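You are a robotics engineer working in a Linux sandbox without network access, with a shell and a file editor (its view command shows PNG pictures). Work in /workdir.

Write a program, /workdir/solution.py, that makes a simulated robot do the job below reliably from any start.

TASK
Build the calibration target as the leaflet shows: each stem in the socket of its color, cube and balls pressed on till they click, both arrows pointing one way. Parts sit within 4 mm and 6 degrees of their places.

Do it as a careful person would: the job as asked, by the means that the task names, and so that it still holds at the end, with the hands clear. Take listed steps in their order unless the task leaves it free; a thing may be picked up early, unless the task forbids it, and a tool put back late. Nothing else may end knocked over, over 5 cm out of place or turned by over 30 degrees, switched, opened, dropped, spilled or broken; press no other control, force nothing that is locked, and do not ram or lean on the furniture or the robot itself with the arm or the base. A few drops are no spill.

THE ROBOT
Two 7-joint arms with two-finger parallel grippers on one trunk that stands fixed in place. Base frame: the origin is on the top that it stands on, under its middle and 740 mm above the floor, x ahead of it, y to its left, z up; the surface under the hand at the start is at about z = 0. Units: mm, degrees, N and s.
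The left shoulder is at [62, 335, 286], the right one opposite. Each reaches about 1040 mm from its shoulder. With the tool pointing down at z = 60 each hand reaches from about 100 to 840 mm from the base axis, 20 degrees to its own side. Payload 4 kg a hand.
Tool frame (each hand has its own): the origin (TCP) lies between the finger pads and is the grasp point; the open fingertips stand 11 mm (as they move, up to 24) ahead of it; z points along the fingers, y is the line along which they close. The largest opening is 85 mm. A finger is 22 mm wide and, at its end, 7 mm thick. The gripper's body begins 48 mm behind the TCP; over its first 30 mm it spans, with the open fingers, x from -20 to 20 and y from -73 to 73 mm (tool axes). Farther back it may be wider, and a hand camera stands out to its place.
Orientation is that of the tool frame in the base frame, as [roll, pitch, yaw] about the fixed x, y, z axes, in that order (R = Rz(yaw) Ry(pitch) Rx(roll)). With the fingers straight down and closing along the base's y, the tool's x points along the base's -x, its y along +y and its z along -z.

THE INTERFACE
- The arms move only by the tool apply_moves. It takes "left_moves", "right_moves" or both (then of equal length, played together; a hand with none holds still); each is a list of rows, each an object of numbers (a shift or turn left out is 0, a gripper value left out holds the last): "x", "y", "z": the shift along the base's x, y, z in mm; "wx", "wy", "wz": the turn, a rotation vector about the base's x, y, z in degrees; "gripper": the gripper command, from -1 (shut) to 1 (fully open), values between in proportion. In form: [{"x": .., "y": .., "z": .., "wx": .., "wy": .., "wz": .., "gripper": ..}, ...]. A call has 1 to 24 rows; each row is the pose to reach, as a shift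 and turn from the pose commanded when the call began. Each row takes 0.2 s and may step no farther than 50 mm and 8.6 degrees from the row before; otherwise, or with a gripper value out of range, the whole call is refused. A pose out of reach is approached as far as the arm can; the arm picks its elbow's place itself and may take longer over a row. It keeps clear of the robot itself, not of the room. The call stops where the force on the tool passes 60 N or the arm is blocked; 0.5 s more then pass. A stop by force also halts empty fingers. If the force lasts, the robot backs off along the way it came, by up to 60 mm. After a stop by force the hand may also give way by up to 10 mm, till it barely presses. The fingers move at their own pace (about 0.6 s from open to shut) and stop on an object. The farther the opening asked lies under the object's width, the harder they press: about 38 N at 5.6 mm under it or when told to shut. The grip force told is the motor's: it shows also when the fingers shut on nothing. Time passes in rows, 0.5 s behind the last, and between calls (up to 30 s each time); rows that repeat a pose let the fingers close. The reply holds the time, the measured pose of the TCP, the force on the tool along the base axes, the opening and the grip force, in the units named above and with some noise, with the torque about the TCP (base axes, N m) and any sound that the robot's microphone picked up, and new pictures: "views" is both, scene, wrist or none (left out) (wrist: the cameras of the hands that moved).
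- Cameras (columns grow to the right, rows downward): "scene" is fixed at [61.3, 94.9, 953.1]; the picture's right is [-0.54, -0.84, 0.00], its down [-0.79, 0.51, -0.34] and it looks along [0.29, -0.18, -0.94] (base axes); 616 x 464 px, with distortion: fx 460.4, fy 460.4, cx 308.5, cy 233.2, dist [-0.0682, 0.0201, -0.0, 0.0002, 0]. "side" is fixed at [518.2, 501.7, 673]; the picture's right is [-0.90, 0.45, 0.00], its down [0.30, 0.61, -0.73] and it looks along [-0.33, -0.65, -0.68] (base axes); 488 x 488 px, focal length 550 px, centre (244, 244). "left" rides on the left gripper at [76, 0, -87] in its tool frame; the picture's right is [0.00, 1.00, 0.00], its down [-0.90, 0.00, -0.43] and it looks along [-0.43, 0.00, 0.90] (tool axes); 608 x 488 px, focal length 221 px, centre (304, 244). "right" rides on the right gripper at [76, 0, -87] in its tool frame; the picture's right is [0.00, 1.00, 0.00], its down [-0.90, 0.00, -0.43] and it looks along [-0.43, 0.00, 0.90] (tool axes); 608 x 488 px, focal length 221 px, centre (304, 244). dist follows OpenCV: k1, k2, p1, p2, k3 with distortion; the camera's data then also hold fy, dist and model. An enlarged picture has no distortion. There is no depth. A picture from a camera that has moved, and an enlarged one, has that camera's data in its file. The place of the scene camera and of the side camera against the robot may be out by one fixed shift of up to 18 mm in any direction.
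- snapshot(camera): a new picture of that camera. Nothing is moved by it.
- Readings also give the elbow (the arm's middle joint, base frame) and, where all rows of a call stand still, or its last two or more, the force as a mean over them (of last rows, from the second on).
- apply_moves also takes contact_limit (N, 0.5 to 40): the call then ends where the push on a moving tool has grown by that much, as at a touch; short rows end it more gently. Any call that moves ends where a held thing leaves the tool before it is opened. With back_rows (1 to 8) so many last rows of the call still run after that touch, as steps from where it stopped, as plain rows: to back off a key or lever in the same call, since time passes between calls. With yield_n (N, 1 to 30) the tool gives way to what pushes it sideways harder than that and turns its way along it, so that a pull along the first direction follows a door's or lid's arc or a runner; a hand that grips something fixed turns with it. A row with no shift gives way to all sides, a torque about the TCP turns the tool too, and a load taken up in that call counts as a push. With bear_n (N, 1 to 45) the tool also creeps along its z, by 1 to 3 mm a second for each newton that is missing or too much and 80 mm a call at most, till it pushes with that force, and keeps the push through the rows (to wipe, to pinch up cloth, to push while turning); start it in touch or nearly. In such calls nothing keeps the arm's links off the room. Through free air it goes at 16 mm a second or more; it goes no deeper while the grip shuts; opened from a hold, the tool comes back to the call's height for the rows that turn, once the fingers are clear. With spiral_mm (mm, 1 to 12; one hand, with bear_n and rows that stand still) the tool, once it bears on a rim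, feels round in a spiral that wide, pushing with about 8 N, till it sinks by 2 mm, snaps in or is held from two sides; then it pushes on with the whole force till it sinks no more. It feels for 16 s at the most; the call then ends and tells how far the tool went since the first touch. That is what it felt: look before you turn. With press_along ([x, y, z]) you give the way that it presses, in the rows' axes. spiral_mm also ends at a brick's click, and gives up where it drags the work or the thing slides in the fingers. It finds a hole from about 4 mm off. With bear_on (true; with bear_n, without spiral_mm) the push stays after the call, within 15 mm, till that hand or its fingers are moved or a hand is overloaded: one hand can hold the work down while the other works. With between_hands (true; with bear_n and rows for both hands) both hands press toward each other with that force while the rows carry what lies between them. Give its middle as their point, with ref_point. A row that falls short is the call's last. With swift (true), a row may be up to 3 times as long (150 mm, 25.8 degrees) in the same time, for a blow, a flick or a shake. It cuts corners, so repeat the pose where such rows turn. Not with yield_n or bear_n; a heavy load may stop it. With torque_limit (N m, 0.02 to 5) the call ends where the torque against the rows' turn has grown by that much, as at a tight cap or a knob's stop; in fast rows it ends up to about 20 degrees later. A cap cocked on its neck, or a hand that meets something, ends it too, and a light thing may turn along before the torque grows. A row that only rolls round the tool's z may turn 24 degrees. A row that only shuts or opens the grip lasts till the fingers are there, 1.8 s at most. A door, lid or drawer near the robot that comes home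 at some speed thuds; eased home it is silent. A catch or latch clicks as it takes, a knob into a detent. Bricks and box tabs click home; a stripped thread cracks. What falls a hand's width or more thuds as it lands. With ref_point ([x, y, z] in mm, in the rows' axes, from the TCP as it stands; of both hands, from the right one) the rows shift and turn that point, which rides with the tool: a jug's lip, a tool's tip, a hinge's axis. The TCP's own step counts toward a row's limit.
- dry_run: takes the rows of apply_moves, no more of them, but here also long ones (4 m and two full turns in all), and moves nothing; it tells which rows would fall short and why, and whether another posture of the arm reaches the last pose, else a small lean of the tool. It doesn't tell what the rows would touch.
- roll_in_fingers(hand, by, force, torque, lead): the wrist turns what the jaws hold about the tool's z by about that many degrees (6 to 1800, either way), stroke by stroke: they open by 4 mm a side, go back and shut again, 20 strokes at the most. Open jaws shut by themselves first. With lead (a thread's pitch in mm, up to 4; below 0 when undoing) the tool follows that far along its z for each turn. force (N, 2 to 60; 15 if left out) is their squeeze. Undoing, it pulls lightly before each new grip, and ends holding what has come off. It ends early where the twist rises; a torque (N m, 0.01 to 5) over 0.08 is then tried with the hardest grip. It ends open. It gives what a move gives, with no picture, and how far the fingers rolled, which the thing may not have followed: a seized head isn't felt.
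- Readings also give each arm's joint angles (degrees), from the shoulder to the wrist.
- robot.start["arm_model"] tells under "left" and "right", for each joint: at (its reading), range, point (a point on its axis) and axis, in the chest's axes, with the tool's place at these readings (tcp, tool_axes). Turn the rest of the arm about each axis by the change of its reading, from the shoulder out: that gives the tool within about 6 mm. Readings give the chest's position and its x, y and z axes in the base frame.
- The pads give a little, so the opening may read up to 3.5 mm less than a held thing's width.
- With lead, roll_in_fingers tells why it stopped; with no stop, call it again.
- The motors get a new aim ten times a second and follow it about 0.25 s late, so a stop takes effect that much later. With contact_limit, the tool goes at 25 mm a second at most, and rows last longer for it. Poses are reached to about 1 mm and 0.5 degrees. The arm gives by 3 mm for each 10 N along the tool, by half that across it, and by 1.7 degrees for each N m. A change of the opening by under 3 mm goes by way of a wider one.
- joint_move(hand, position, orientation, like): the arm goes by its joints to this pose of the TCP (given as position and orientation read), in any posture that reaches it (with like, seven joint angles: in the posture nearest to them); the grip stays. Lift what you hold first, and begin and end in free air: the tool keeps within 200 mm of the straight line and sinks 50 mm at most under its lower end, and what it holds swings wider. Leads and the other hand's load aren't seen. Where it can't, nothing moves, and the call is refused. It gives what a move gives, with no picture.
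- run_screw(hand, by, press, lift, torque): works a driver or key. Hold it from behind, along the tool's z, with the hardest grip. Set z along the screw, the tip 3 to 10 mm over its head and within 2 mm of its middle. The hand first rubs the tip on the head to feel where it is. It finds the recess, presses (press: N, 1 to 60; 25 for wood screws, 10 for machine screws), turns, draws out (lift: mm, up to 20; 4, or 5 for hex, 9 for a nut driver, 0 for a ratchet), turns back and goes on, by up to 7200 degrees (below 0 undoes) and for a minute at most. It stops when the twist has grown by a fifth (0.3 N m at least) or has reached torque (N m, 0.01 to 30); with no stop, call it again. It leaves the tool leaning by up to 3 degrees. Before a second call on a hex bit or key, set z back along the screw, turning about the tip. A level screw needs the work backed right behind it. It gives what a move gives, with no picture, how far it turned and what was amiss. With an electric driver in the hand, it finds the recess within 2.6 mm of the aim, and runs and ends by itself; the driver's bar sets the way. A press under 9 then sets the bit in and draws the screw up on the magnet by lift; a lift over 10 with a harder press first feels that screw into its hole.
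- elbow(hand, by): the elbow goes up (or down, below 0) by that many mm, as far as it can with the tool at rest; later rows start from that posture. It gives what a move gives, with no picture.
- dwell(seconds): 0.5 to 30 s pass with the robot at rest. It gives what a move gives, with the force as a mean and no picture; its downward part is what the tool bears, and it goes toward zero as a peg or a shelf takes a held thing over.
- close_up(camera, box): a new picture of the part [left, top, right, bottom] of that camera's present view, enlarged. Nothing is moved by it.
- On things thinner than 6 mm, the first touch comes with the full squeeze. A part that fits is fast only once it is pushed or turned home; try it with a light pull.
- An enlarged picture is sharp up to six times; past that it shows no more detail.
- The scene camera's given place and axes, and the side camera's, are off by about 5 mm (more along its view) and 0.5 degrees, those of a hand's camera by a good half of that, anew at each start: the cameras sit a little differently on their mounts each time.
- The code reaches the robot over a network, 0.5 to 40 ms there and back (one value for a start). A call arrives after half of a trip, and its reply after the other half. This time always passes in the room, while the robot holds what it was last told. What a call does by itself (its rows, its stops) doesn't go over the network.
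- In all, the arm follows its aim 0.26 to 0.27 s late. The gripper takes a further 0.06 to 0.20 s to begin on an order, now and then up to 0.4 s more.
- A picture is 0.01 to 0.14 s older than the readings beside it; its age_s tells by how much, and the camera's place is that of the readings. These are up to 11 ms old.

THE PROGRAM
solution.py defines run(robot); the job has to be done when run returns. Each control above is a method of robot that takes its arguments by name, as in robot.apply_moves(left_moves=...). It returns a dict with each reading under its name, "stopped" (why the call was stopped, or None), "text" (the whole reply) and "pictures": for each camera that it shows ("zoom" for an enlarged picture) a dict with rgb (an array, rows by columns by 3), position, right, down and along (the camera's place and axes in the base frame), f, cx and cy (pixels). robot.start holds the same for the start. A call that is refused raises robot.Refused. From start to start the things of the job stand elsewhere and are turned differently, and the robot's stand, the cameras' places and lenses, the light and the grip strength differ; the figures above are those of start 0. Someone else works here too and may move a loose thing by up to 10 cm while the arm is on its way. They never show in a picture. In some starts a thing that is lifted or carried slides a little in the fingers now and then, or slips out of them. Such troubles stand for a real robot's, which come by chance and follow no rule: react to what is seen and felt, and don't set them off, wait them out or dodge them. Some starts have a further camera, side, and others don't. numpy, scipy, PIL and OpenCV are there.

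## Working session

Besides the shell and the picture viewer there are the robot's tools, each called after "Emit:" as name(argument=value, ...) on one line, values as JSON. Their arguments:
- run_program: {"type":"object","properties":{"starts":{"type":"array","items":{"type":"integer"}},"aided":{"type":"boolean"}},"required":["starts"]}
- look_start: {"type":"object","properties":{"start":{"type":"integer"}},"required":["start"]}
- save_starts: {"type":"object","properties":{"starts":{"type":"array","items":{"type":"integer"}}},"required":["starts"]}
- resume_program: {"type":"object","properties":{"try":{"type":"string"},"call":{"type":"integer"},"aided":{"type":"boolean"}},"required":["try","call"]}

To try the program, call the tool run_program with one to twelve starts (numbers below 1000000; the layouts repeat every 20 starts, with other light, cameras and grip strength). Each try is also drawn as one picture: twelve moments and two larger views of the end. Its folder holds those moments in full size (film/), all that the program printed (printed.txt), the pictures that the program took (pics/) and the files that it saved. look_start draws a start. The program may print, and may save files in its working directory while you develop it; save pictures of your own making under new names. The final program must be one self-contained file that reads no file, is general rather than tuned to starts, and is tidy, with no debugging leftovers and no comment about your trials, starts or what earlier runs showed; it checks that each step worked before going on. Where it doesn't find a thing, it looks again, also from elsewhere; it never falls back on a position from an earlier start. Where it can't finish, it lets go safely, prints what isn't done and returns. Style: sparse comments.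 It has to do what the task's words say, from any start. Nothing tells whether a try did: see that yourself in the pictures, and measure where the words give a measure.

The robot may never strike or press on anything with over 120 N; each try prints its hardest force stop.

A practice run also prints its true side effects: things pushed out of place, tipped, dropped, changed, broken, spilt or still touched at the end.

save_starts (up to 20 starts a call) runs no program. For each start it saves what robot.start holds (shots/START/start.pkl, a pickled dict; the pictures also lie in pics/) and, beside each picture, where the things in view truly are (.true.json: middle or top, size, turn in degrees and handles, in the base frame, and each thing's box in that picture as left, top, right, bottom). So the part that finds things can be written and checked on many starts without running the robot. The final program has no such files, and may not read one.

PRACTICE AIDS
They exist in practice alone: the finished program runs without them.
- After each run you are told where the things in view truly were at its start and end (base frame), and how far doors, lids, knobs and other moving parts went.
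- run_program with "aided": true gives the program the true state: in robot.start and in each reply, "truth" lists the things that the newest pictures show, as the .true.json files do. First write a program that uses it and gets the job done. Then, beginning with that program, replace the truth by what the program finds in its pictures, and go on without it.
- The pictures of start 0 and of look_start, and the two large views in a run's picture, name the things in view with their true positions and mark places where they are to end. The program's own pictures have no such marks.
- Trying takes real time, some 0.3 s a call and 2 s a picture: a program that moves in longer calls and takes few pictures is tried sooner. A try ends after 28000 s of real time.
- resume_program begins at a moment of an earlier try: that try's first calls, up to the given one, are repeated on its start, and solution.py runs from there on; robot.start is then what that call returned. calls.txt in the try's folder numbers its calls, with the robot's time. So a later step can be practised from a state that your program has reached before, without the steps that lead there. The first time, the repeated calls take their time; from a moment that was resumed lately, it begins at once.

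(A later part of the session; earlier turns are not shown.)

View /workdir/dev/scenes0.png

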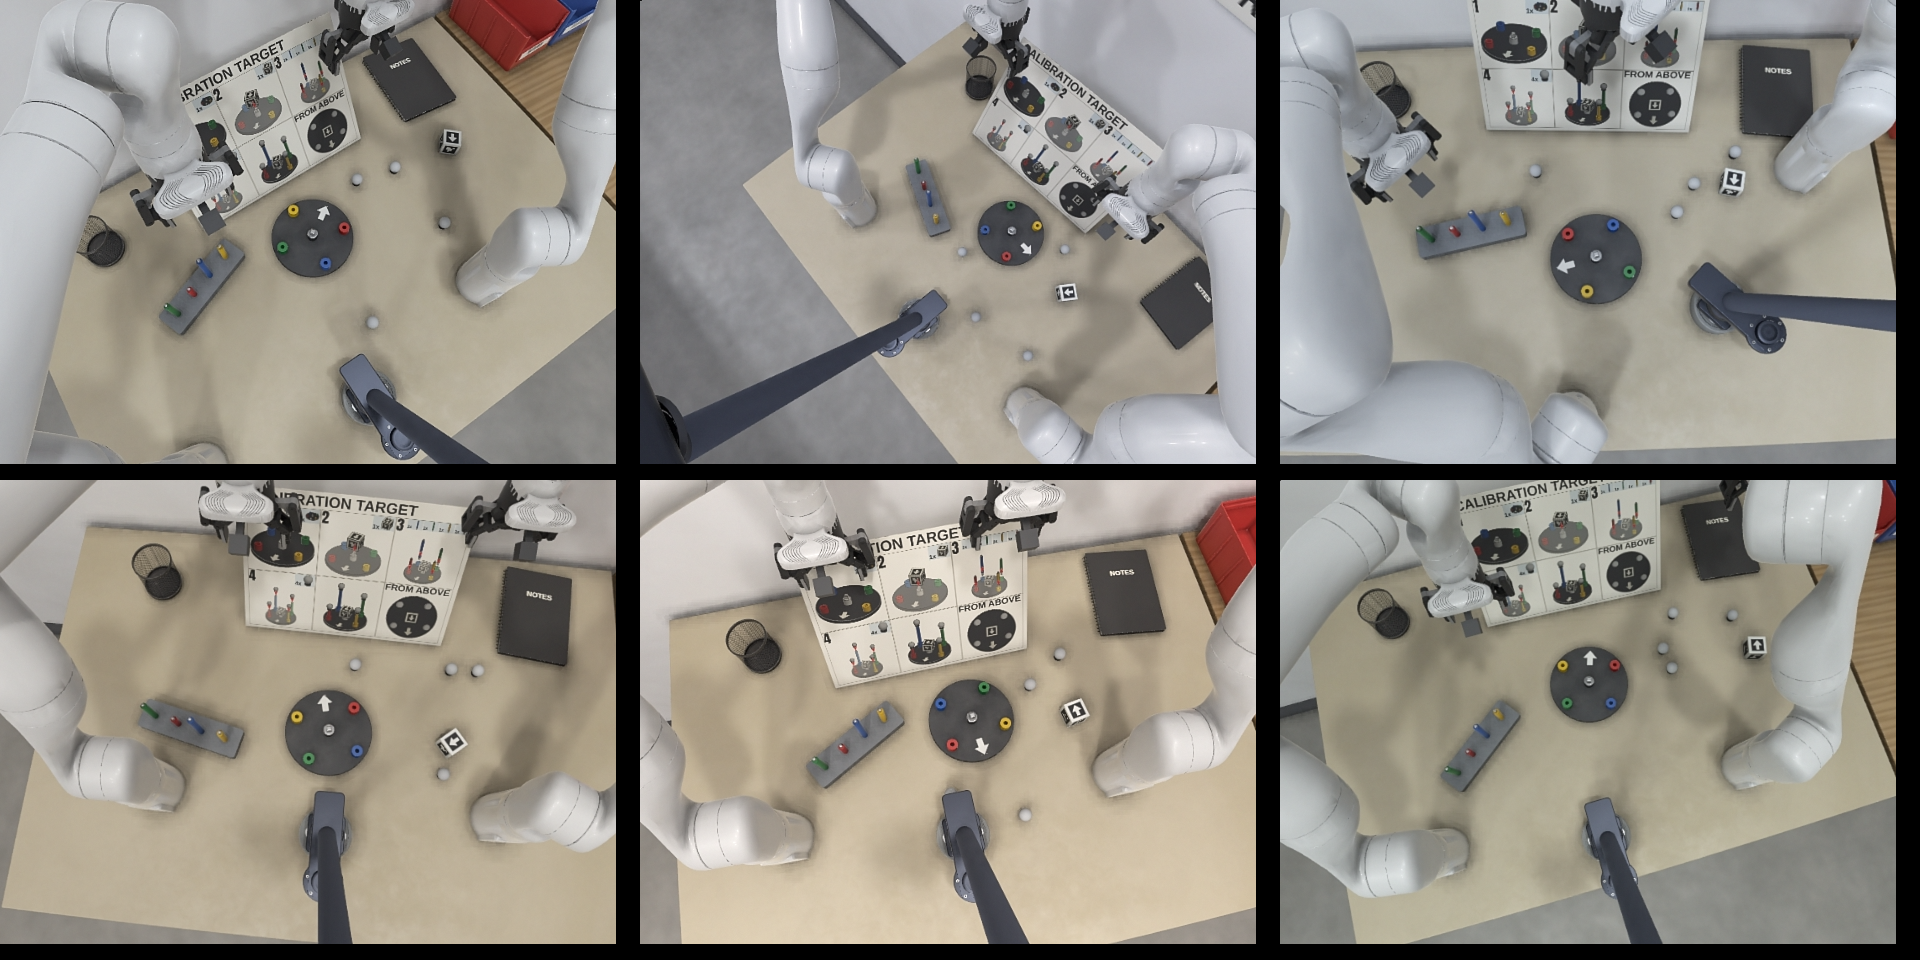

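View /workdir/dev/scenes6.png

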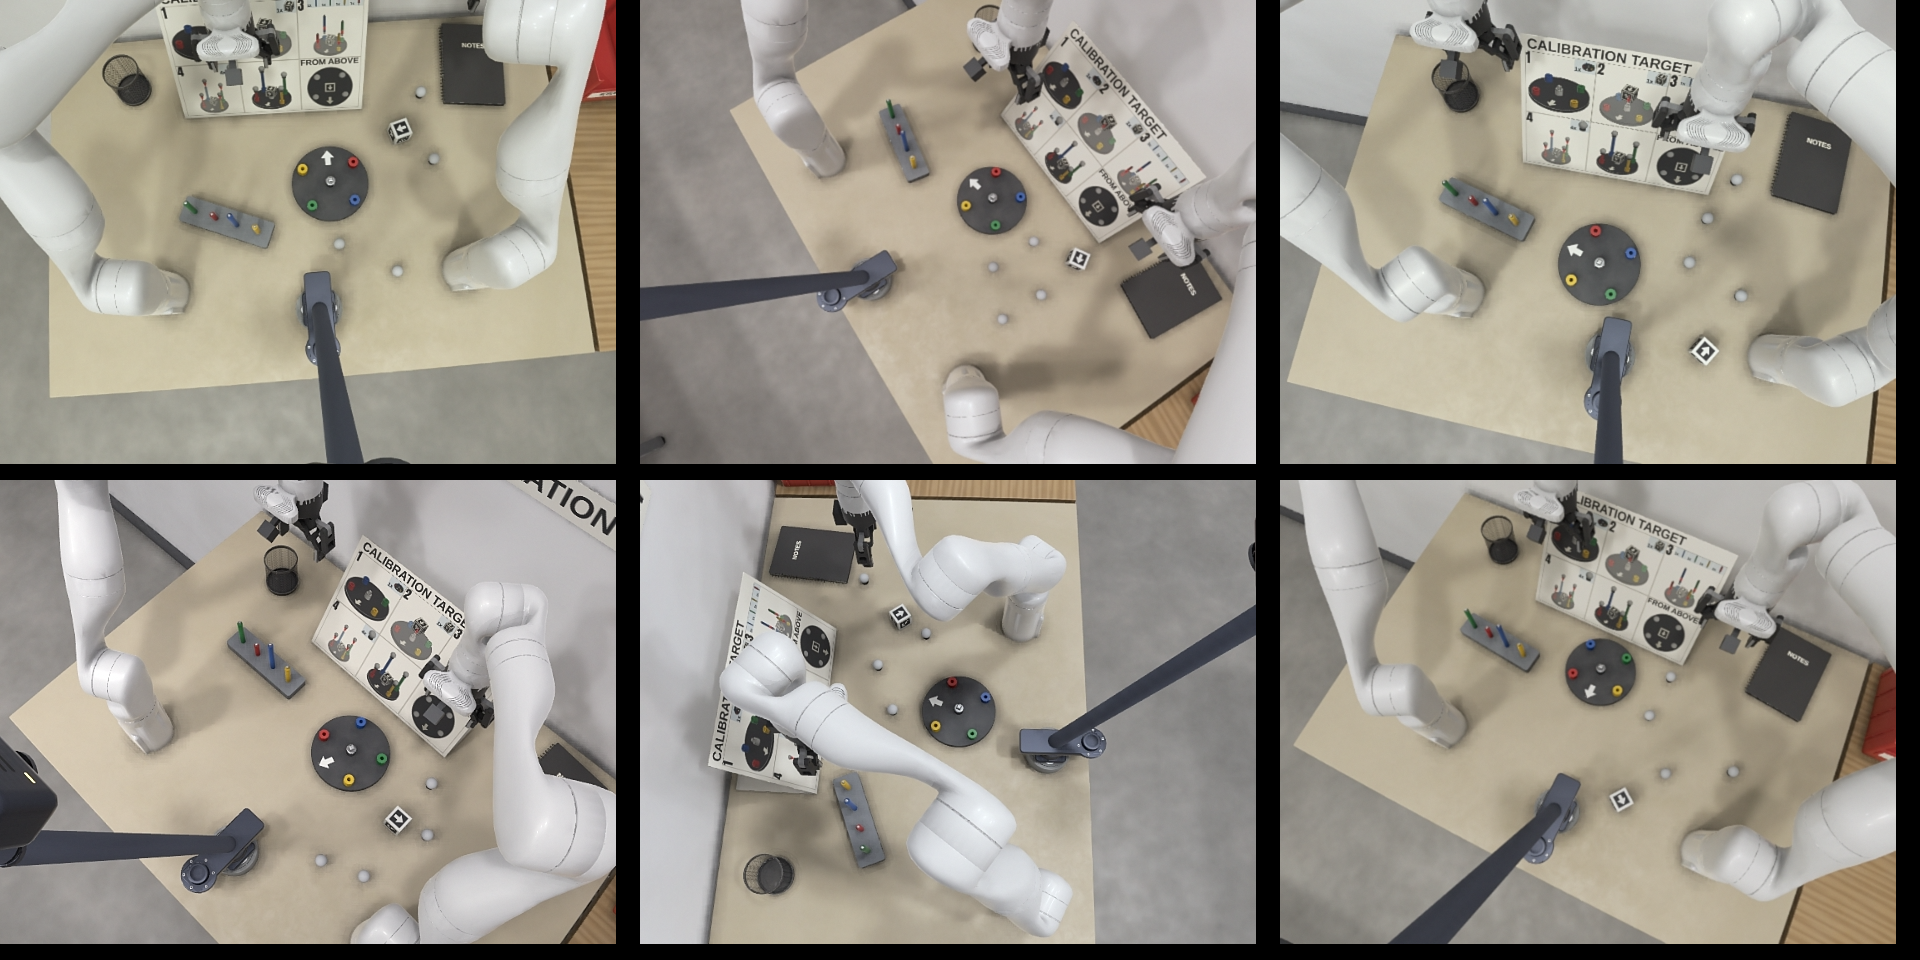

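View /workdir/dev/scenes12.png

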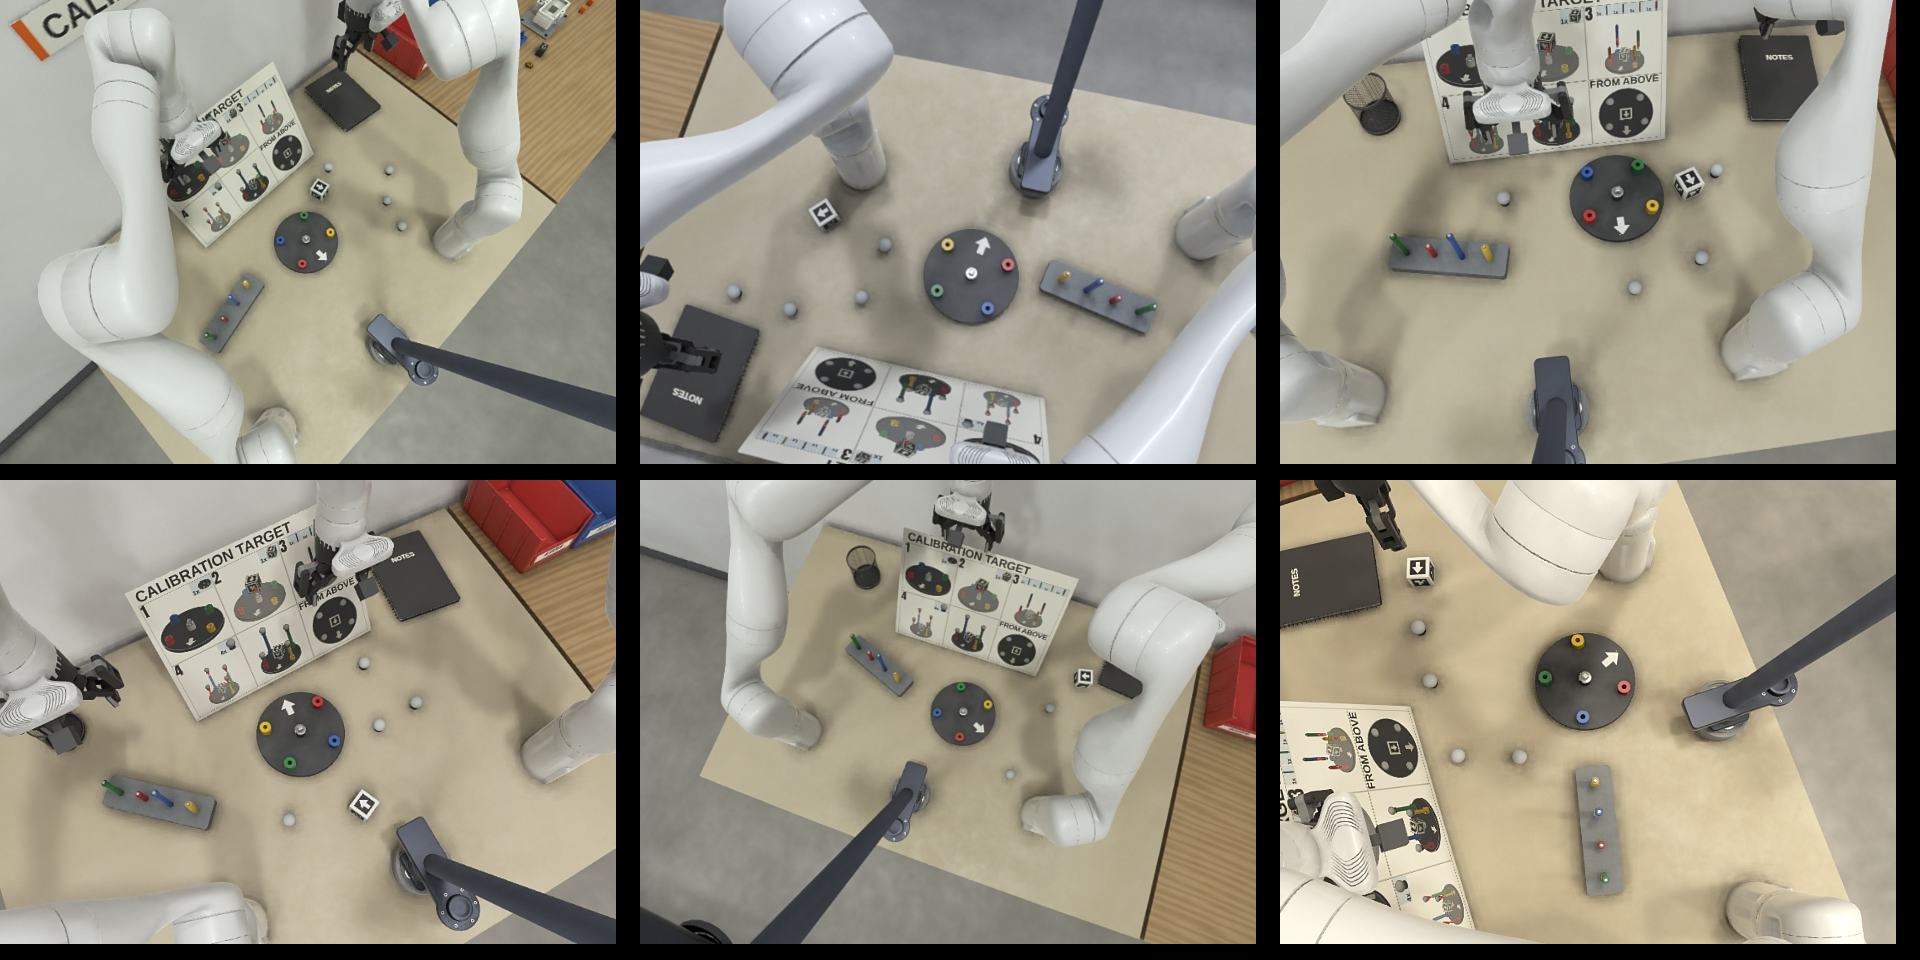

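```bash
cd /workdir; cat > solution.py <<'EOF'
import numpy as np
from PIL import Image
def run(robot):
    print([a for a in dir(robot) if not a.startswith('_')])
    s=robot.start
    print(s.keys())
    def cu(cam,box,name):
        r=robot.close_up(camera=cam,box=box)
        p=r['pictures']['zoom']
        print(name,{k:(v.shape if k=='rgb' else v) for k,v in p.items()}, r['text'])
        Image.fromarray(p['rgb']).save(name+'.png')
    cu('scene',[115,30,385,240],'leaf')
    cu('scene',[125,100,235,240],'leafa')
    cu('scene',[210,60,300,140],'leafb')
    cu('scene',[235,125,325,205],'leafc')
    cu('scene',[250,205,350,305],'base')
    cu('scene',[345,165,435,255],'balls')
    cu('scene',[335,295,395,355],'cube')
    cu('scene',[95,280,225,360],'stems')
    cu('side',[0,0,488,488],'side')
EOF
```

```text
(no output)
```

Emit:
run_program(starts=[15], aided=true)

```text
start 15: the program ran to its end; ended at 1 s after 9 calls; force stops 0; side effects: none; picture: runs/002_start15/film.png
truly, at the start (base frame, mm): target base middle [329.0, 75.0, 23.0], turned 87.0 degrees; green stem middle [377.0, 435.0, 58.0], turned -130.0 degrees; red stem middle [345.0, 397.0, 38.0], turned -130.0 degrees; blue stem middle [313.0, 358.0, 68.0], turned -130.0 degrees; yellow stem middle [281.0, 320.0, 48.0], turned -130.0 degrees; marker ball middle [403.0, -112.0, 16.0], turned -24.0 degrees; marker ball middle [276.0, -161.0, 16.0], turned -44.0 degrees; marker ball middle [185.0, 173.0, 16.0], turned 53.0 degrees; marker ball middle [269.0, -70.0, 16.0], turned -22.0 degrees; code cube middle [143.0, 38.0, 20.0], turned 115.0 degrees; leaflet middle [556.0, 44.0, 133.0], turned -87.0 degrees; stem holder middle [329.0, 377.0, 11.0], turned -130.0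 degrees; pen pot middle [555.0, 500.0, 49.0], turned -90.0 degrees; notebook middle [555.0, -320.0, 7.0], turned -96.0 degrees
truly, at the end (base frame, mm): target base middle [329.0, 75.0, 23.0], turned 87.0 degrees; green stem middle [377.0, 435.0, 58.0], turned -130.0 degrees; red stem middle [345.0, 397.0, 38.0], turned -130.0 degrees; blue stem middle [313.0, 358.0, 68.0], turned -130.0 degrees; yellow stem middle [281.0, 320.0, 48.0], turned -130.0 degrees; marker ball middle [403.0, -112.0, 16.0], turned -24.0 degrees; marker ball middle [276.0, -161.0, 16.0], turned -44.0 degrees; marker ball middle [185.0, 173.0, 16.0], turned 53.0 degrees; marker ball middle [269.0, -70.0, 16.0], turned -22.0 degrees; code cube middle [143.0, 38.0, 20.0], turned 115.0 degrees; leaflet middle [556.0, 44.0, 133.0], turned -87.0 degrees; stem holder middle [329.0, 377.0, 11.0], turned -130.0 degrees; pen pot middle [555.0, 500.0, 49.0], turned -90.0 degrees; notebook middle [555.0, -320.0, 7.0], turned -96.0 degrees
3)} 2.16 times; it has an f, cx and cy of its own
leafa {'position': array([ 34.5, 206.4, 966. ]), 'right': array([-0.4652, -0.8852,  0.    ]), 'down': array([-0.8235,  0.4328, -0.3669]), 'along': array([ 0.3248, -0.1707, -0.9303]), 'f': 1622.7, 'cx': 730.6, 'cy': 439.6, 'age_s': 0.084, 'rgb': (462, 616, 3)} 3.26 times; it has an f, cx and cy of its own
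leafb {'position': array([ 34.5, 206.4, 966. ]), 'right': array([-0.4652, -0.8852,  0.    ]), 'down': array([-0.8235,  0.4328, -0.3669]), 'along': array([ 0.3248, -0.1707, -0.9303]), 'f': 2820.8, 'cx': 613.7, 'cy': 990.3, 'age_s': 0.1, 'rgb': (462, 616, 3)} 5.66 times; it has an f, cx and cy of its own
leafc {'position': array([ 34.5, 206.4, 966. ]), 'right': array([-0.4652, -0.8852,  0.    ]), 'down': array([-0.8235,  0.4328, -0.3669]), 'along': array([ 0.3248, -0.1707, -0.9303]), 'f': 2859.3, 'cx': 472.3, 'cy': 623.7, 'age_s': 0.116, 'rgb': (462, 616, 3)} 5.74 times; it has an f, cx and cy of its own
base {'position': array([ 34.5, 206.4, 966. ]), 'right': array([-0.4652, -0.8852,  0.    ]), 'down': array([-0.8235,  0.4328, -0.3669]), 'along': array([ 0.3248, -0.1707, -0.9303]), 'f': 2300.0, 'cx': 347.4, 'cy': 130.0, 'age_s': 0.122, 'rgb': (462, 616, 3)} 4.61 times; it has an f, cx and cy of its own
balls {'position': array([ 34.5, 206.4, 966. ]), 'right': array([-0.4652, -0.8852,  0.    ]), 'down': array([-0.8235,  0.4328, -0.3669]), 'along': array([ 0.3248, -0.1707, -0.9303]), 'f': 2546.9, 'cx': -110.1, 'cy': 350.2, 'age_s': 0.081, 'rgb': (462, 616, 3)} 5.11 times; it has an f, cx and cy of its own
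cube {'position': array([ 34.5, 206.4, 966. ]), 'right': array([-0.4652, -0.8852,  0.    ]), 'down': array([-0.8235,  0.4328, -0.3669]), 'along': array([ 0.3248, -0.1707, -0.9303]), 'f': 3799.1, 'cx': -124.8, 'cy': -471.7, 'age_s': 0.107, 'rgb': (462, 616, 3)} 7.62 times; it has an f, cx and cy of its own
stems {'position': array([ 34.5, 206.4, 966. ]), 'right': array([-0.4652, -0.8852,  0.    ]), 'down': array([-0.8235,  0.4328, -0.3669]), 'along': array([ 0.3248, -0.1707, -0.9303]), 'f': 2303.4, 'cx': 1002.9, 'cy': -175.4, 'age_s': 0.077, 'rgb': (462, 616, 3)} 4.62 times; it has an f, cx and cy of its own
side {'position': array([-120.3, -431.3, 1132.5]), 'right': array([ 0.7543, -0.6565,  0.    ]), 'down': array([-0.545 , -0.6261, -0.5576]), 'along': array([ 0.3661,  0.4206, -0.8301]), 'f': 670.4, 'cx': 244.0, 'cy': 244.0, 'age_s': 0.098, 'rgb': (488, 488, 3)} 1.00 times; it has an f, cx and cy of its own
```

```bash
cd /workdir; ls -R runs | head -60; head -c 1500 runs/002_start15/printed.txt; cat runs/002_start15/calls.txt; cat > dev/mont.py <<'EOF'
import sys
from PIL import Image
def mont(out,files,cols=3,scale=1.0):
    ims=[Image.open(f).convert('RGB') for f in files]
    if scale!=1: ims=[i.resize((int(i.width*scale),int(i.height*scale)),Image.LANCZOS) for i in ims]
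    w=max(i.width for i in ims);h=max(i.height for i in ims)
    rows=(len(ims)+cols-1)//cols
    W=Image.new('RGB',(w*cols,h*rows))
    for k,i in enumerate(ims): W.paste(i,((k%cols)*w,(k//cols)*h))
    W.save(out)
if __name__=='__main__':
    mont(sys.argv[1],sys.argv[4:],int(sys.argv[2]),float(sys.argv[3]))
EOF
R=runs/002_start15; python3 dev/mont.py dev/m.png 3 1 $(find $R -name 'leaf*.png' | sort) $(find $R -name base.png -o -name balls.png -o -name cube.png -o -name stems.png -o -name side.png)
```

```text
runs:
002_start15

runs/002_start15:
balls.png
base.png
calls.txt
cube.png
film
film.png
leaf.png
leafa.png
leafb.png
leafc.png
pics
printed.txt
side.png
solution.py
stems.png

runs/002_start15/film:
00_0s.png
01_0s.png
02_0s.png
03_0s.png
04_0s.png
05_0s.png
06_1s.png
07_1s.png
08_1s.png
09_1s.png
10_1s.png
11_1s.png

runs/002_start15/pics:
000_left.json
000_left.png
000_right.json
000_right.png
000_scene.json
000_scene.png
000_side.json
000_side.png
001_zoom.json
001_zoom.png
002_zoom.json
002_zoom.png
003_zoom.json
003_zoom.png
004_zoom.json
004_zoom.png
005_zoom.json
005_zoom.png
006_zoom.json
006_zoom.png
007_zoom.json
007_zoom.png
008_zoom.json
008_zoom.png
009_zoom.json
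['Refused', 'start']
dict_keys(['stopped', 'text', 'time', 'left_position', 'left_orientation', 'left_wrist_force', 'left_moment', 'left_width', 'left_grasp_force', 'left_joint angles', 'left_elbow', 'right_position', 'right_orientation', 'right_wrist_force', 'right_moment', 'right_width', 'right_grasp_force', 'right_joint angles', 'right_elbow', 'chest position', 'chest axes', 'truth', 'pictures', 'arm_model'])
leaf {'position': array([ 34.5, 206.4, 966. ]), 'right': array([-0.4652, -0.8852,  0.    ]), 'down': array([-0.8235,  0.4328, -0.3669]), 'along': array([ 0.3248, -0.1707, -0.9303]), 'f': 1074.8, 'cx': 437.4, 'cy': 447.1, 'age_s': 0.078, 'rgb': (462, 616, 3)} 2.16 times; it has an f, cx and cy of its own
leafa {'position': array([ 34.5, 206.4, 966. ]), 'right': array([-0.4652, -0.8852,  0.    ]), 'down': array([-0.8235,  0.4328, -0.3669]), 'along': array([ 0.3248, -0.1707, -0.9303]), 'f': 1622.7, 'cx': 730.6, 'cy': 439.6, 'age_s': 0.084, 'rgb': (462, 616, 3)} 3.26 times; it has an f, cx and cy of its own
leafb {'position': array([ 34.5, 206.4, 966. ]), 'right': array([-0.4652, -0.8852,  0.    ]), 'down': array([-0.8235,  0.4328, -0.3669]), 'along': array([ 0.3248, -0.1707, -0.9303]), 'f': 2820.8, 'cx': 613.7, 'cy': 990.3, 'age_s': 0.1, 'rgb': (462, 616, 3)} 5.66 times; it has an f, cx and cy of its own
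leafc {'position': array([ 34.5, 206.4, 966. ]), 'right': array([-0.4652, -0.8852,  0.    ]), 'down': array([-0.8235,  0.4328, -0.3669]), 'along': array([ 0.3248, -0.1701 0.0 s close_up
2 0.2 s close_up
3 0.3 s close_up
4 0.5 s close_up
5 0.6 s close_up
6 0.8 s close_up
7 0.9 s close_up
8 1.1 s close_up
9 1.3 s close_up
```

View /workdir/dev/m.png

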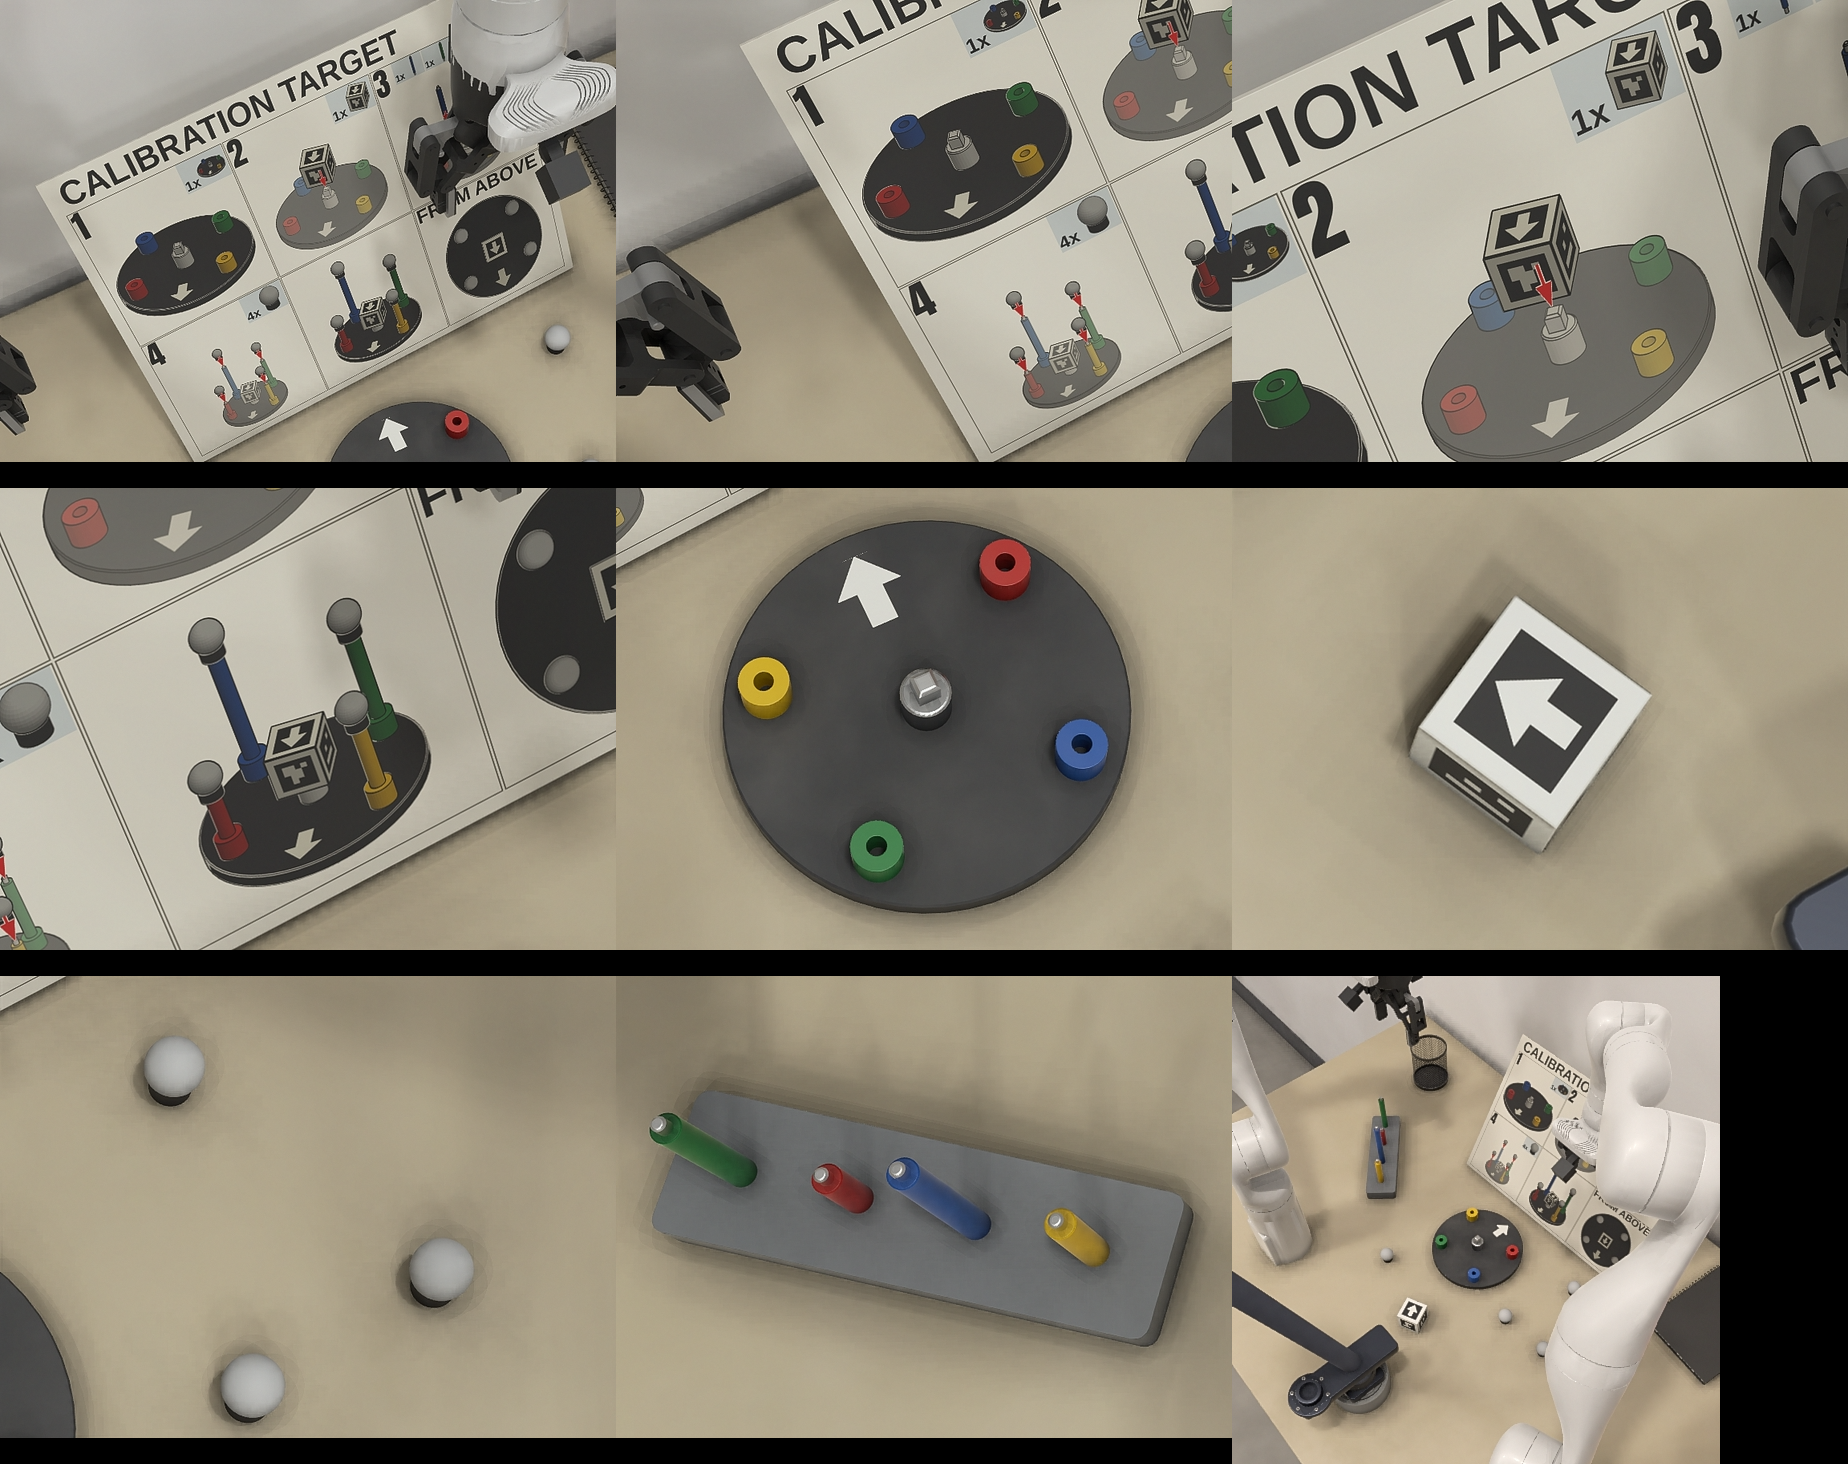

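```bash
cd /workdir; python3 dev/mont.py dev/m.png 4 1 shots/{4,19,6,8,2,3,11,1}/pics/000_side.png
```

```text
(no output)
```

View /workdir/dev/m.png

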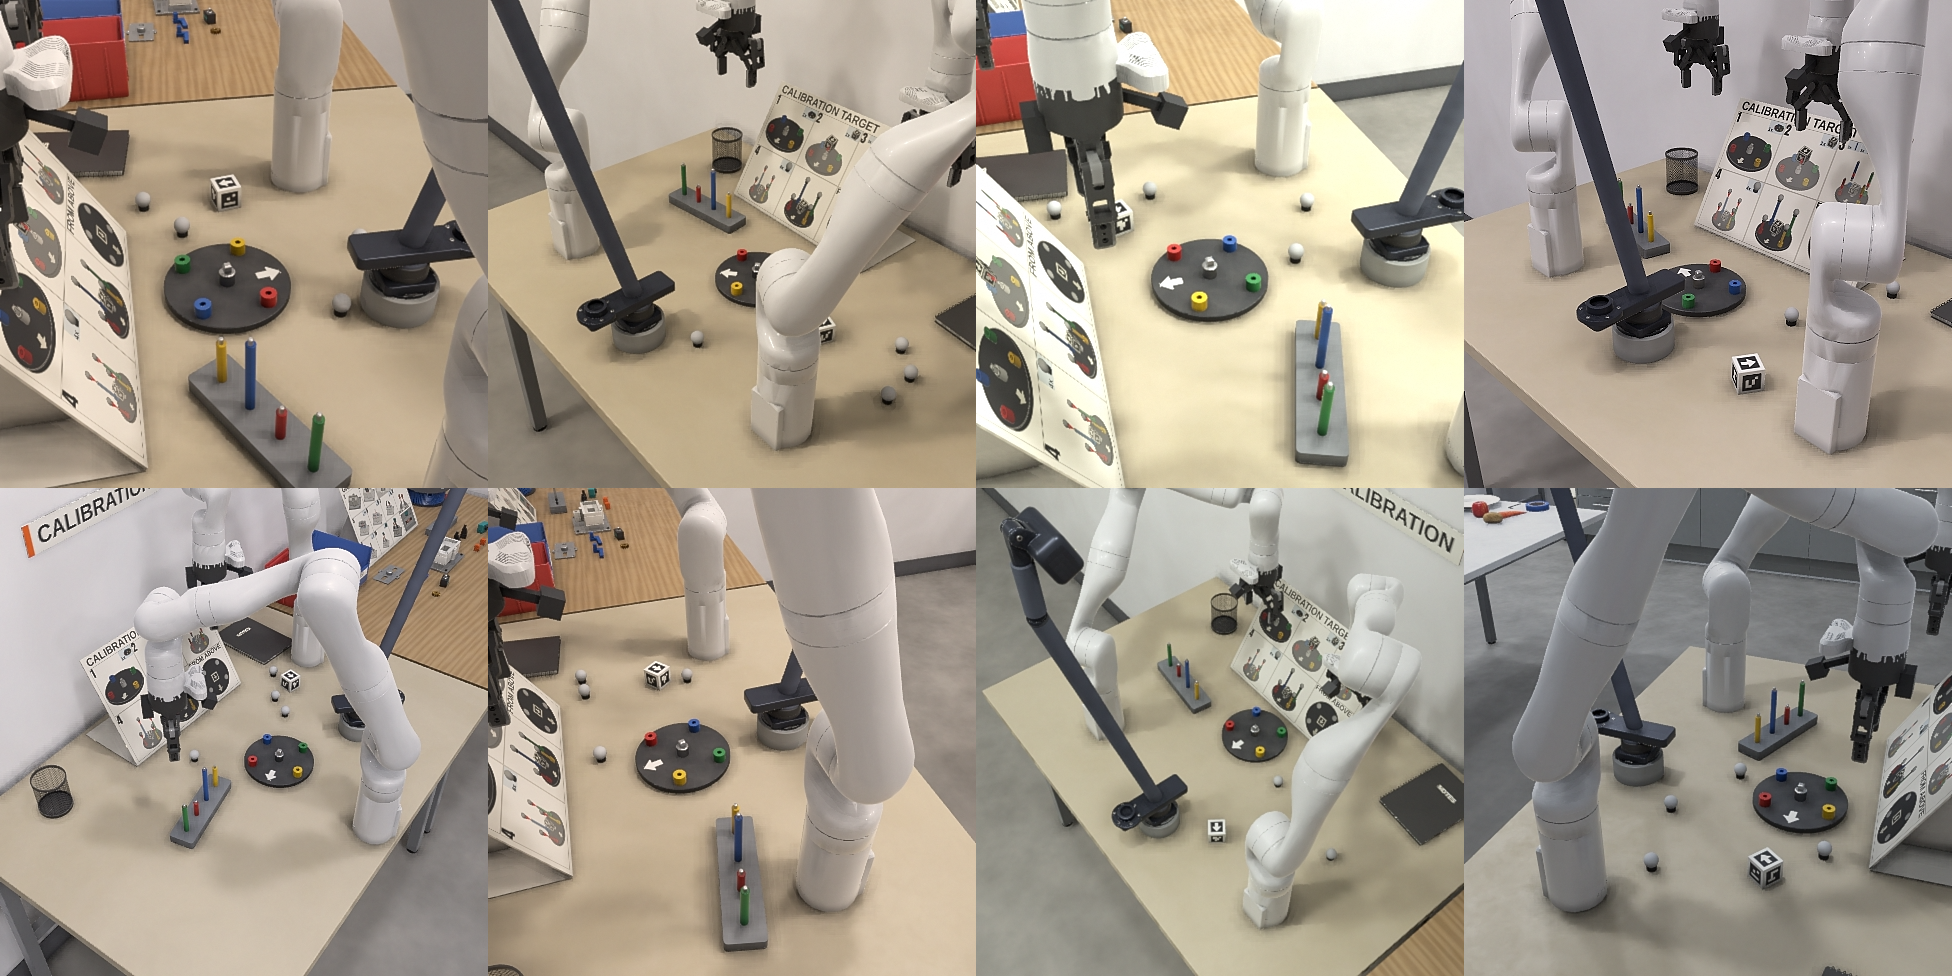

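```bash
cd /workdir
python3 -c "
import pickle,numpy as np
from scipy.spatial.transform import Rotation as Ro
np.set_printoptions(precision=2,suppress=True,linewidth=200)
for s in range(20):
    d=pickle.load(open(f'shots/{s}/start.pkl','rb'))
    o=[]
    for h in ('left','right'):
        R=Ro.from_euler('xyz',d[h+'_orientation'],degrees=True).as_matrix();p=np.array(d[h+'_position']);c=d['pictures'][h]
        o+= [R.T@(c['position']-p), R.T@c['along']*100, np.array(d[h+'_joint angles'])[[0,2,6]]]
    print(s,*o)
"
```

```text
0 [ 76.1   0.2 -86.5] [-43.    -0.05  90.28] [ 25.1 -16.7 138. ] [ 77.35  -1.6  -86.94] [-42.92  -0.04  90.32] [-31.1 -57.7 151. ]
1 [ 76.25  -0.1  -86.53] [-42.92   0.1   90.33] [-34.4 -61.2 151.2] [ 75.4   0.9 -86.8] [-43.     0.12  90.28] [  6.5 -32.2 138.6]
2 [ 76.2   0.  -86.4] [-43.06   0.08  90.25] [ -9.1 -32.7 153.9] [ 78.2  -1.  -86.8] [-43.04   0.09  90.26] [ 25.9 -16.5 137.5]
3 [ 76.4  -0.4 -86.4] [-43.11   0.06  90.23] [ -1.6 -36.1 144.8] [ 75.25   0.7  -86.93] [-43.07   0.07  90.26] [-25.  -59.1 143.8]
4 [ 76.7    0.37 -86.5 ] [-43.02  -0.05  90.27] [  0.3 -38.1 139.1] [ 76.35  -1.58 -87.04] [-42.94  -0.13  90.3 ] [ -2.4 -38.8 142.3]
5 [ 76.3   0.1 -86.6] [-43.04   0.06  90.26] [  7.4 -31.  139.4] [ 77.65  -0.2  -87.14] [-43.01   0.03  90.28] [  27.7   62.8 -144.5]
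6 [ 76.1   0.4 -86.7] [-42.9    0.03  90.33] [  8.  -31.8 138.9] [ 78.2  -0.6 -87.1] [-42.96   0.01  90.31] [  25.1   52.7 -151.5]
7 [ 76.7   0.  -86.6] [-43.1    0.07  90.24] [ -0.7 -39.9 140.1] [ 75.8   -1.13 -86.8 ] [-43.13   0.13  90.22] [-25.4 -59.  146. ]
8 [ 76.35  -0.3  -86.53] [-42.98  -0.11  90.3 ] [-49.8 -83.1 143.3] [ 74.9    1.25 -87.06] [-42.96  -0.06  90.3 ] [ 32.7 -11.3 135.5]
9 [ 75.5    0.15 -86.2 ] [-43.03  -0.11  90.27] [-27.2 -57.5 150.9] [ 77.85   0.61 -86.94] [-42.98   0.03  90.3 ] [ -3.4 -40.  141.1]
10 [ 75.8  -0.  -86.5] [-42.97  -0.04  90.3 ] [ 26.1 -10.8 143.7] [ 77.75   1.2  -87.04] [-42.91  -0.04  90.33] [-128.5  -74.8 -123.1]
11 [ 76.1   0.1 -86.4] [-43.09  -0.    90.24] [-27.5 -73.1 131.3] [ 78.    -0.04 -86.8 ] [-43.04   0.08  90.27] [ -6.9 -43.5 140.2]
12 [ 76.6   0.4 -86.6] [-43.09  -0.03  90.24] [ 17.5 -24.4 142.4] [ 76.55  -1.4  -86.93] [-43.04  -0.04  90.27] [  30.2   62.2 -148.5]
13 [ 76.3  -0.4 -86.5] [-43.    -0.11  90.28] [ 32.1  -8.4 141.5] [ 76.05   1.5  -87.03] [-42.97  -0.18  90.29] [  40.2   77.2 -143. ]
14 [ 76.4    0.17 -86.6 ] [-42.97   0.05  90.3 ] [ 51.2   8.  137.3] [ 75.2  -0.8 -86.9] [-43.04  -0.05  90.27] [  18.9   52.8 -144.3]
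15 [ 76.45  -0.3  -86.33] [-42.97   0.08  90.31] [105.4  79.8 150.4] [ 74.65   0.57 -86.83] [-43.02   0.04  90.27] [ 19.9 -21.7 137. ]
16 [ 75.9   0.1 -86.2] [-43.08  -0.08  90.24] [ 21.4 -20.5 142.1] [ 77.25   0.1  -87.03] [-43.06  -0.05  90.25] [  28.5   60.2 -146.2]
17 [ 76.8   -0.32 -86.2 ] [-42.99   0.15  90.29] [ 16.1 -28.  141.4] [ 75.05  -0.7  -86.83] [-42.97   0.05  90.3 ] [-128.8  -74.9 -122.1]
18 [ 76.4   0.1 -86.3] [-43.06  -0.03  90.26] [ 13.7 -24.4 141.7] [ 76.    -1.13 -86.7 ] [-43.09   0.09  90.24] [-50.6 -92.4 132.5]
19 [ 76.6   0.3 -86.2] [-43.07   0.05  90.25] [-33.  -81.9 131.6] [ 75.3   -1.73 -86.7 ] [-43.16   0.16  90.21] [-32.6 -70.6 140.4]
```

```bash
cd /workdir; cat > dev/xlib.py <<'EOF'
import numpy as np, pickle, math
from scipy.spatial.transform import Rotation as Ro
np.set_printoptions(precision=2,suppress=True,linewidth=200)
def rv(v): return Ro.from_rotvec(np.radians(v)).as_matrix()
def lg(R): return np.degrees(Ro.from_matrix(R).as_rotvec())
DOWN=np.diag([-1.,1,-1])
def down(yaw=0,pitch=0,roll=0): return rv([0,0,yaw])@DOWN@rv([0,pitch,0])@rv([roll,0,0])
class X:
    def __init__(s,robot):
        s.r=robot; s.last=robot.start; s.log=[]; s.truth=robot.start.get('truth')
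    def pose(s,h):
        return np.array(s.last[h+'_position']),Ro.from_euler('xyz',s.last[h+'_orientation'],degrees=True).as_matrix()
    def call(s,h,rows,**k):
        s.last=s.r.apply_moves(**{h+'_moves':rows},**k)
        if s.last['stopped']: print('STOPPED',s.last['stopped'])
        return s.last
    def go(s,h,p,R=None,g=None,fine=False,step=48,**k):
        for it in range(8):
            p0,R0=s.pose(h)
            if R is None: R=R0
            d=np.array(p)-p0; w=lg(R@R0.T)
            if it and np.linalg.norm(d)<(0.25 if fine else 3) and np.linalg.norm(w)<(0.2 if fine else 1.5): break
            n=max(1,math.ceil(np.linalg.norm(d)/step),math.ceil(np.linalg.norm(w)/8.4))
            rows=[dict(zip(('x','y','z','wx','wy','wz'),map(float,np.r_[d,w]*(i/n)))) for i in range(1,min(n,23)+1)]
            rows.append(dict(rows[-1]))
            if g is not None:
                for r in rows: r['gripper']=g
            s.call(h,rows,**k)
            if s.last['stopped'] or k: break
        p0,R0=s.pose(h)
        e=np.linalg.norm(np.array(p)-p0)
        if e>1.5: print('go err',h,p,p0,lg(R@R0.T),s.last[h+'_joint angles'])
        return s.last
    def grip(s,h,g):
        r=s.call(h,[{'gripper':g}]*2); print('grip',r[h+'_width'],r[h+'_grasp_force'],r[h+'_wrist_force']); return r
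    def snap(s,cam,name):
        r=s.r.snapshot(camera=cam); p=r['pictures'][cam]; s.keep(name,cam,p); return p
    def keep(s,name,cam,p):
        from PIL import Image
        Image.fromarray(p['rgb']).save(name+'.png')
        pickle.dump(dict(pic=p,cam=cam,pose={h:s.pose(h) for h in('left','right')},width={h:s.last[h+'_width'] for h in('left','right')}),open(name+'.pkl','wb'))
    def proj(s,cam,P):
        p,R=s.pose(cam); c=p+R@np.array([76,0,-87.]); A=R@np.array([[0,1,0],[-.9028,0,-.43],[-.43,0,.9028]]).T
        q=A.T@(np.array(P)-c); return np.array([304+220.7*q[0]/q[2],244+220.7*q[1]/q[2]]),q[2]
    def zoom(s,cam,P,half,name):
        u,z=s.proj(cam,P); a=max(half*220.7/z,41)
        box=[int(max(0,u[0]-a)),int(max(0,u[1]-a)),int(min(608,u[0]+a)),int(min(488,u[1]+a))]
        r=s.r.close_up(camera=cam,box=box); p=r['pictures']['zoom']; s.keep(name,cam,p); return p
    def T(s,name): return [t for t in s.truth if t['name']==name]
EOF
cat > dev/e1.py <<'EOF'
def run(robot):
    x=X(robot)
    B=np.array(x.T('target base')[0]['centre']);B[2]=0
    print(x.T('target base'))
    x.go('left',[397,371,380])
    x.go('right',[455,-64,330])
    h='right'
    k=0
    for yaw,z,dx in [(0,200,0),(0,120,0),(0,70,10),(45,120,0),(90,120,0),(135,120,0),(180,120,0),(180,200,0),(90,200,0),(0,200,0)]:
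        R=down(yaw)
        x.go(h,B+[0,0,z]+R[:,0]*dx,R,fine=True)
        print(yaw,x.last[h+'_position'],x.last[h+'_orientation'],x.last[h+'_joint angles'],x.last['time'])
        x.snap(h,f'b{k}')
        x.zoom(h,B+[0,0,20],100,f'bz{k}')
        x.zoom(h,B+[0,0,40],10,f'bp{k}')
        k+=1
    print(x.last['text'])
EOF
cat dev/xlib.py dev/e1.py > solution.py; python3 -c "
import pickle
d=pickle.load(open('shots/15/start.pkl','rb'));print(d['arm_model'])"
```

```text
{'left': {'at': [105.44, -31.08, 79.77, 100.49, 30.63, 86.16, 150.41], 'range': [[-175.0, 175.0], [-126.0, 126.0], [-175.0, 175.0], [2.0, 145.0], [-175.0, 175.0], [-117.0, 117.0], [-175.0, 175.0]], 'point': [[60.0, 330.0, -128.3], [65.2, 328.6, 0.0], [100.2, 431.6, 180.2], [126.6, 531.4, 363.6], [305.0, 423.9, 353.2], [396.8, 371.5, 346.2], [397.0, 371.4, 178.7]], 'axis': [[0.0, 0.0, -1.0], [0.9639, -0.2662, 0.0], [0.1374, 0.4976, 0.8565], [0.3956, 0.7652, -0.508], [0.8679, -0.4924, -0.0658], [0.4935, 0.8698, 0.0005], [0.0012, -0.0001, -1.0]], 'slides': [False, False, False, False, False, False, False], 'tcp': [397.1, 371.4, 36.7], 'tool_axes': [[-1.0, -0.0004, -0.0012], [-0.0004, 1.0, -0.0001], [0.0012, -0.0001, -1.0]]}, 'right': {'at': [19.89, 27.37, -21.71, 84.15, 10.48, 70.41, 137.01], 'range': [[-175.0, 175.0], [-126.0, 126.0], [-175.0, 175.0], [2.0, 145.0], [-175.0, 175.0], [-117.0, 117.0], [-175.0, 175.0]], 'point': [[60.0, -330.0, -128.3], [61.8, -335.1, 0.0], [155.0, -308.1, 186.9], [241.9, -270.4, 374.8], [381.9, -131.9, 306.2], [454.9, -63.8, 270.7], [455.1, -63.8, 103.3]], 'axis': [[0.0, 0.0, 1.0], [-0.3402, 0.9404, 0.0], [-0.4323, -0.1564, -0.8881], [-0.625, 0.7619, 0.1701], [-0.6907, -0.6412, 0.3344], [-0.6807, 0.7325, -0.0013], [-0.0015, 0.0004, 1.0]], 'slides': [False, False, False, False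, False, False, False], 'tcp': [455.3, -63.8, -38.8], 'tool_axes': [[-1.0, 0.0016, -0.0015], [0.0016, 1.0, -0.0004], [0.0015, -0.0004, -1.0]]}}
```

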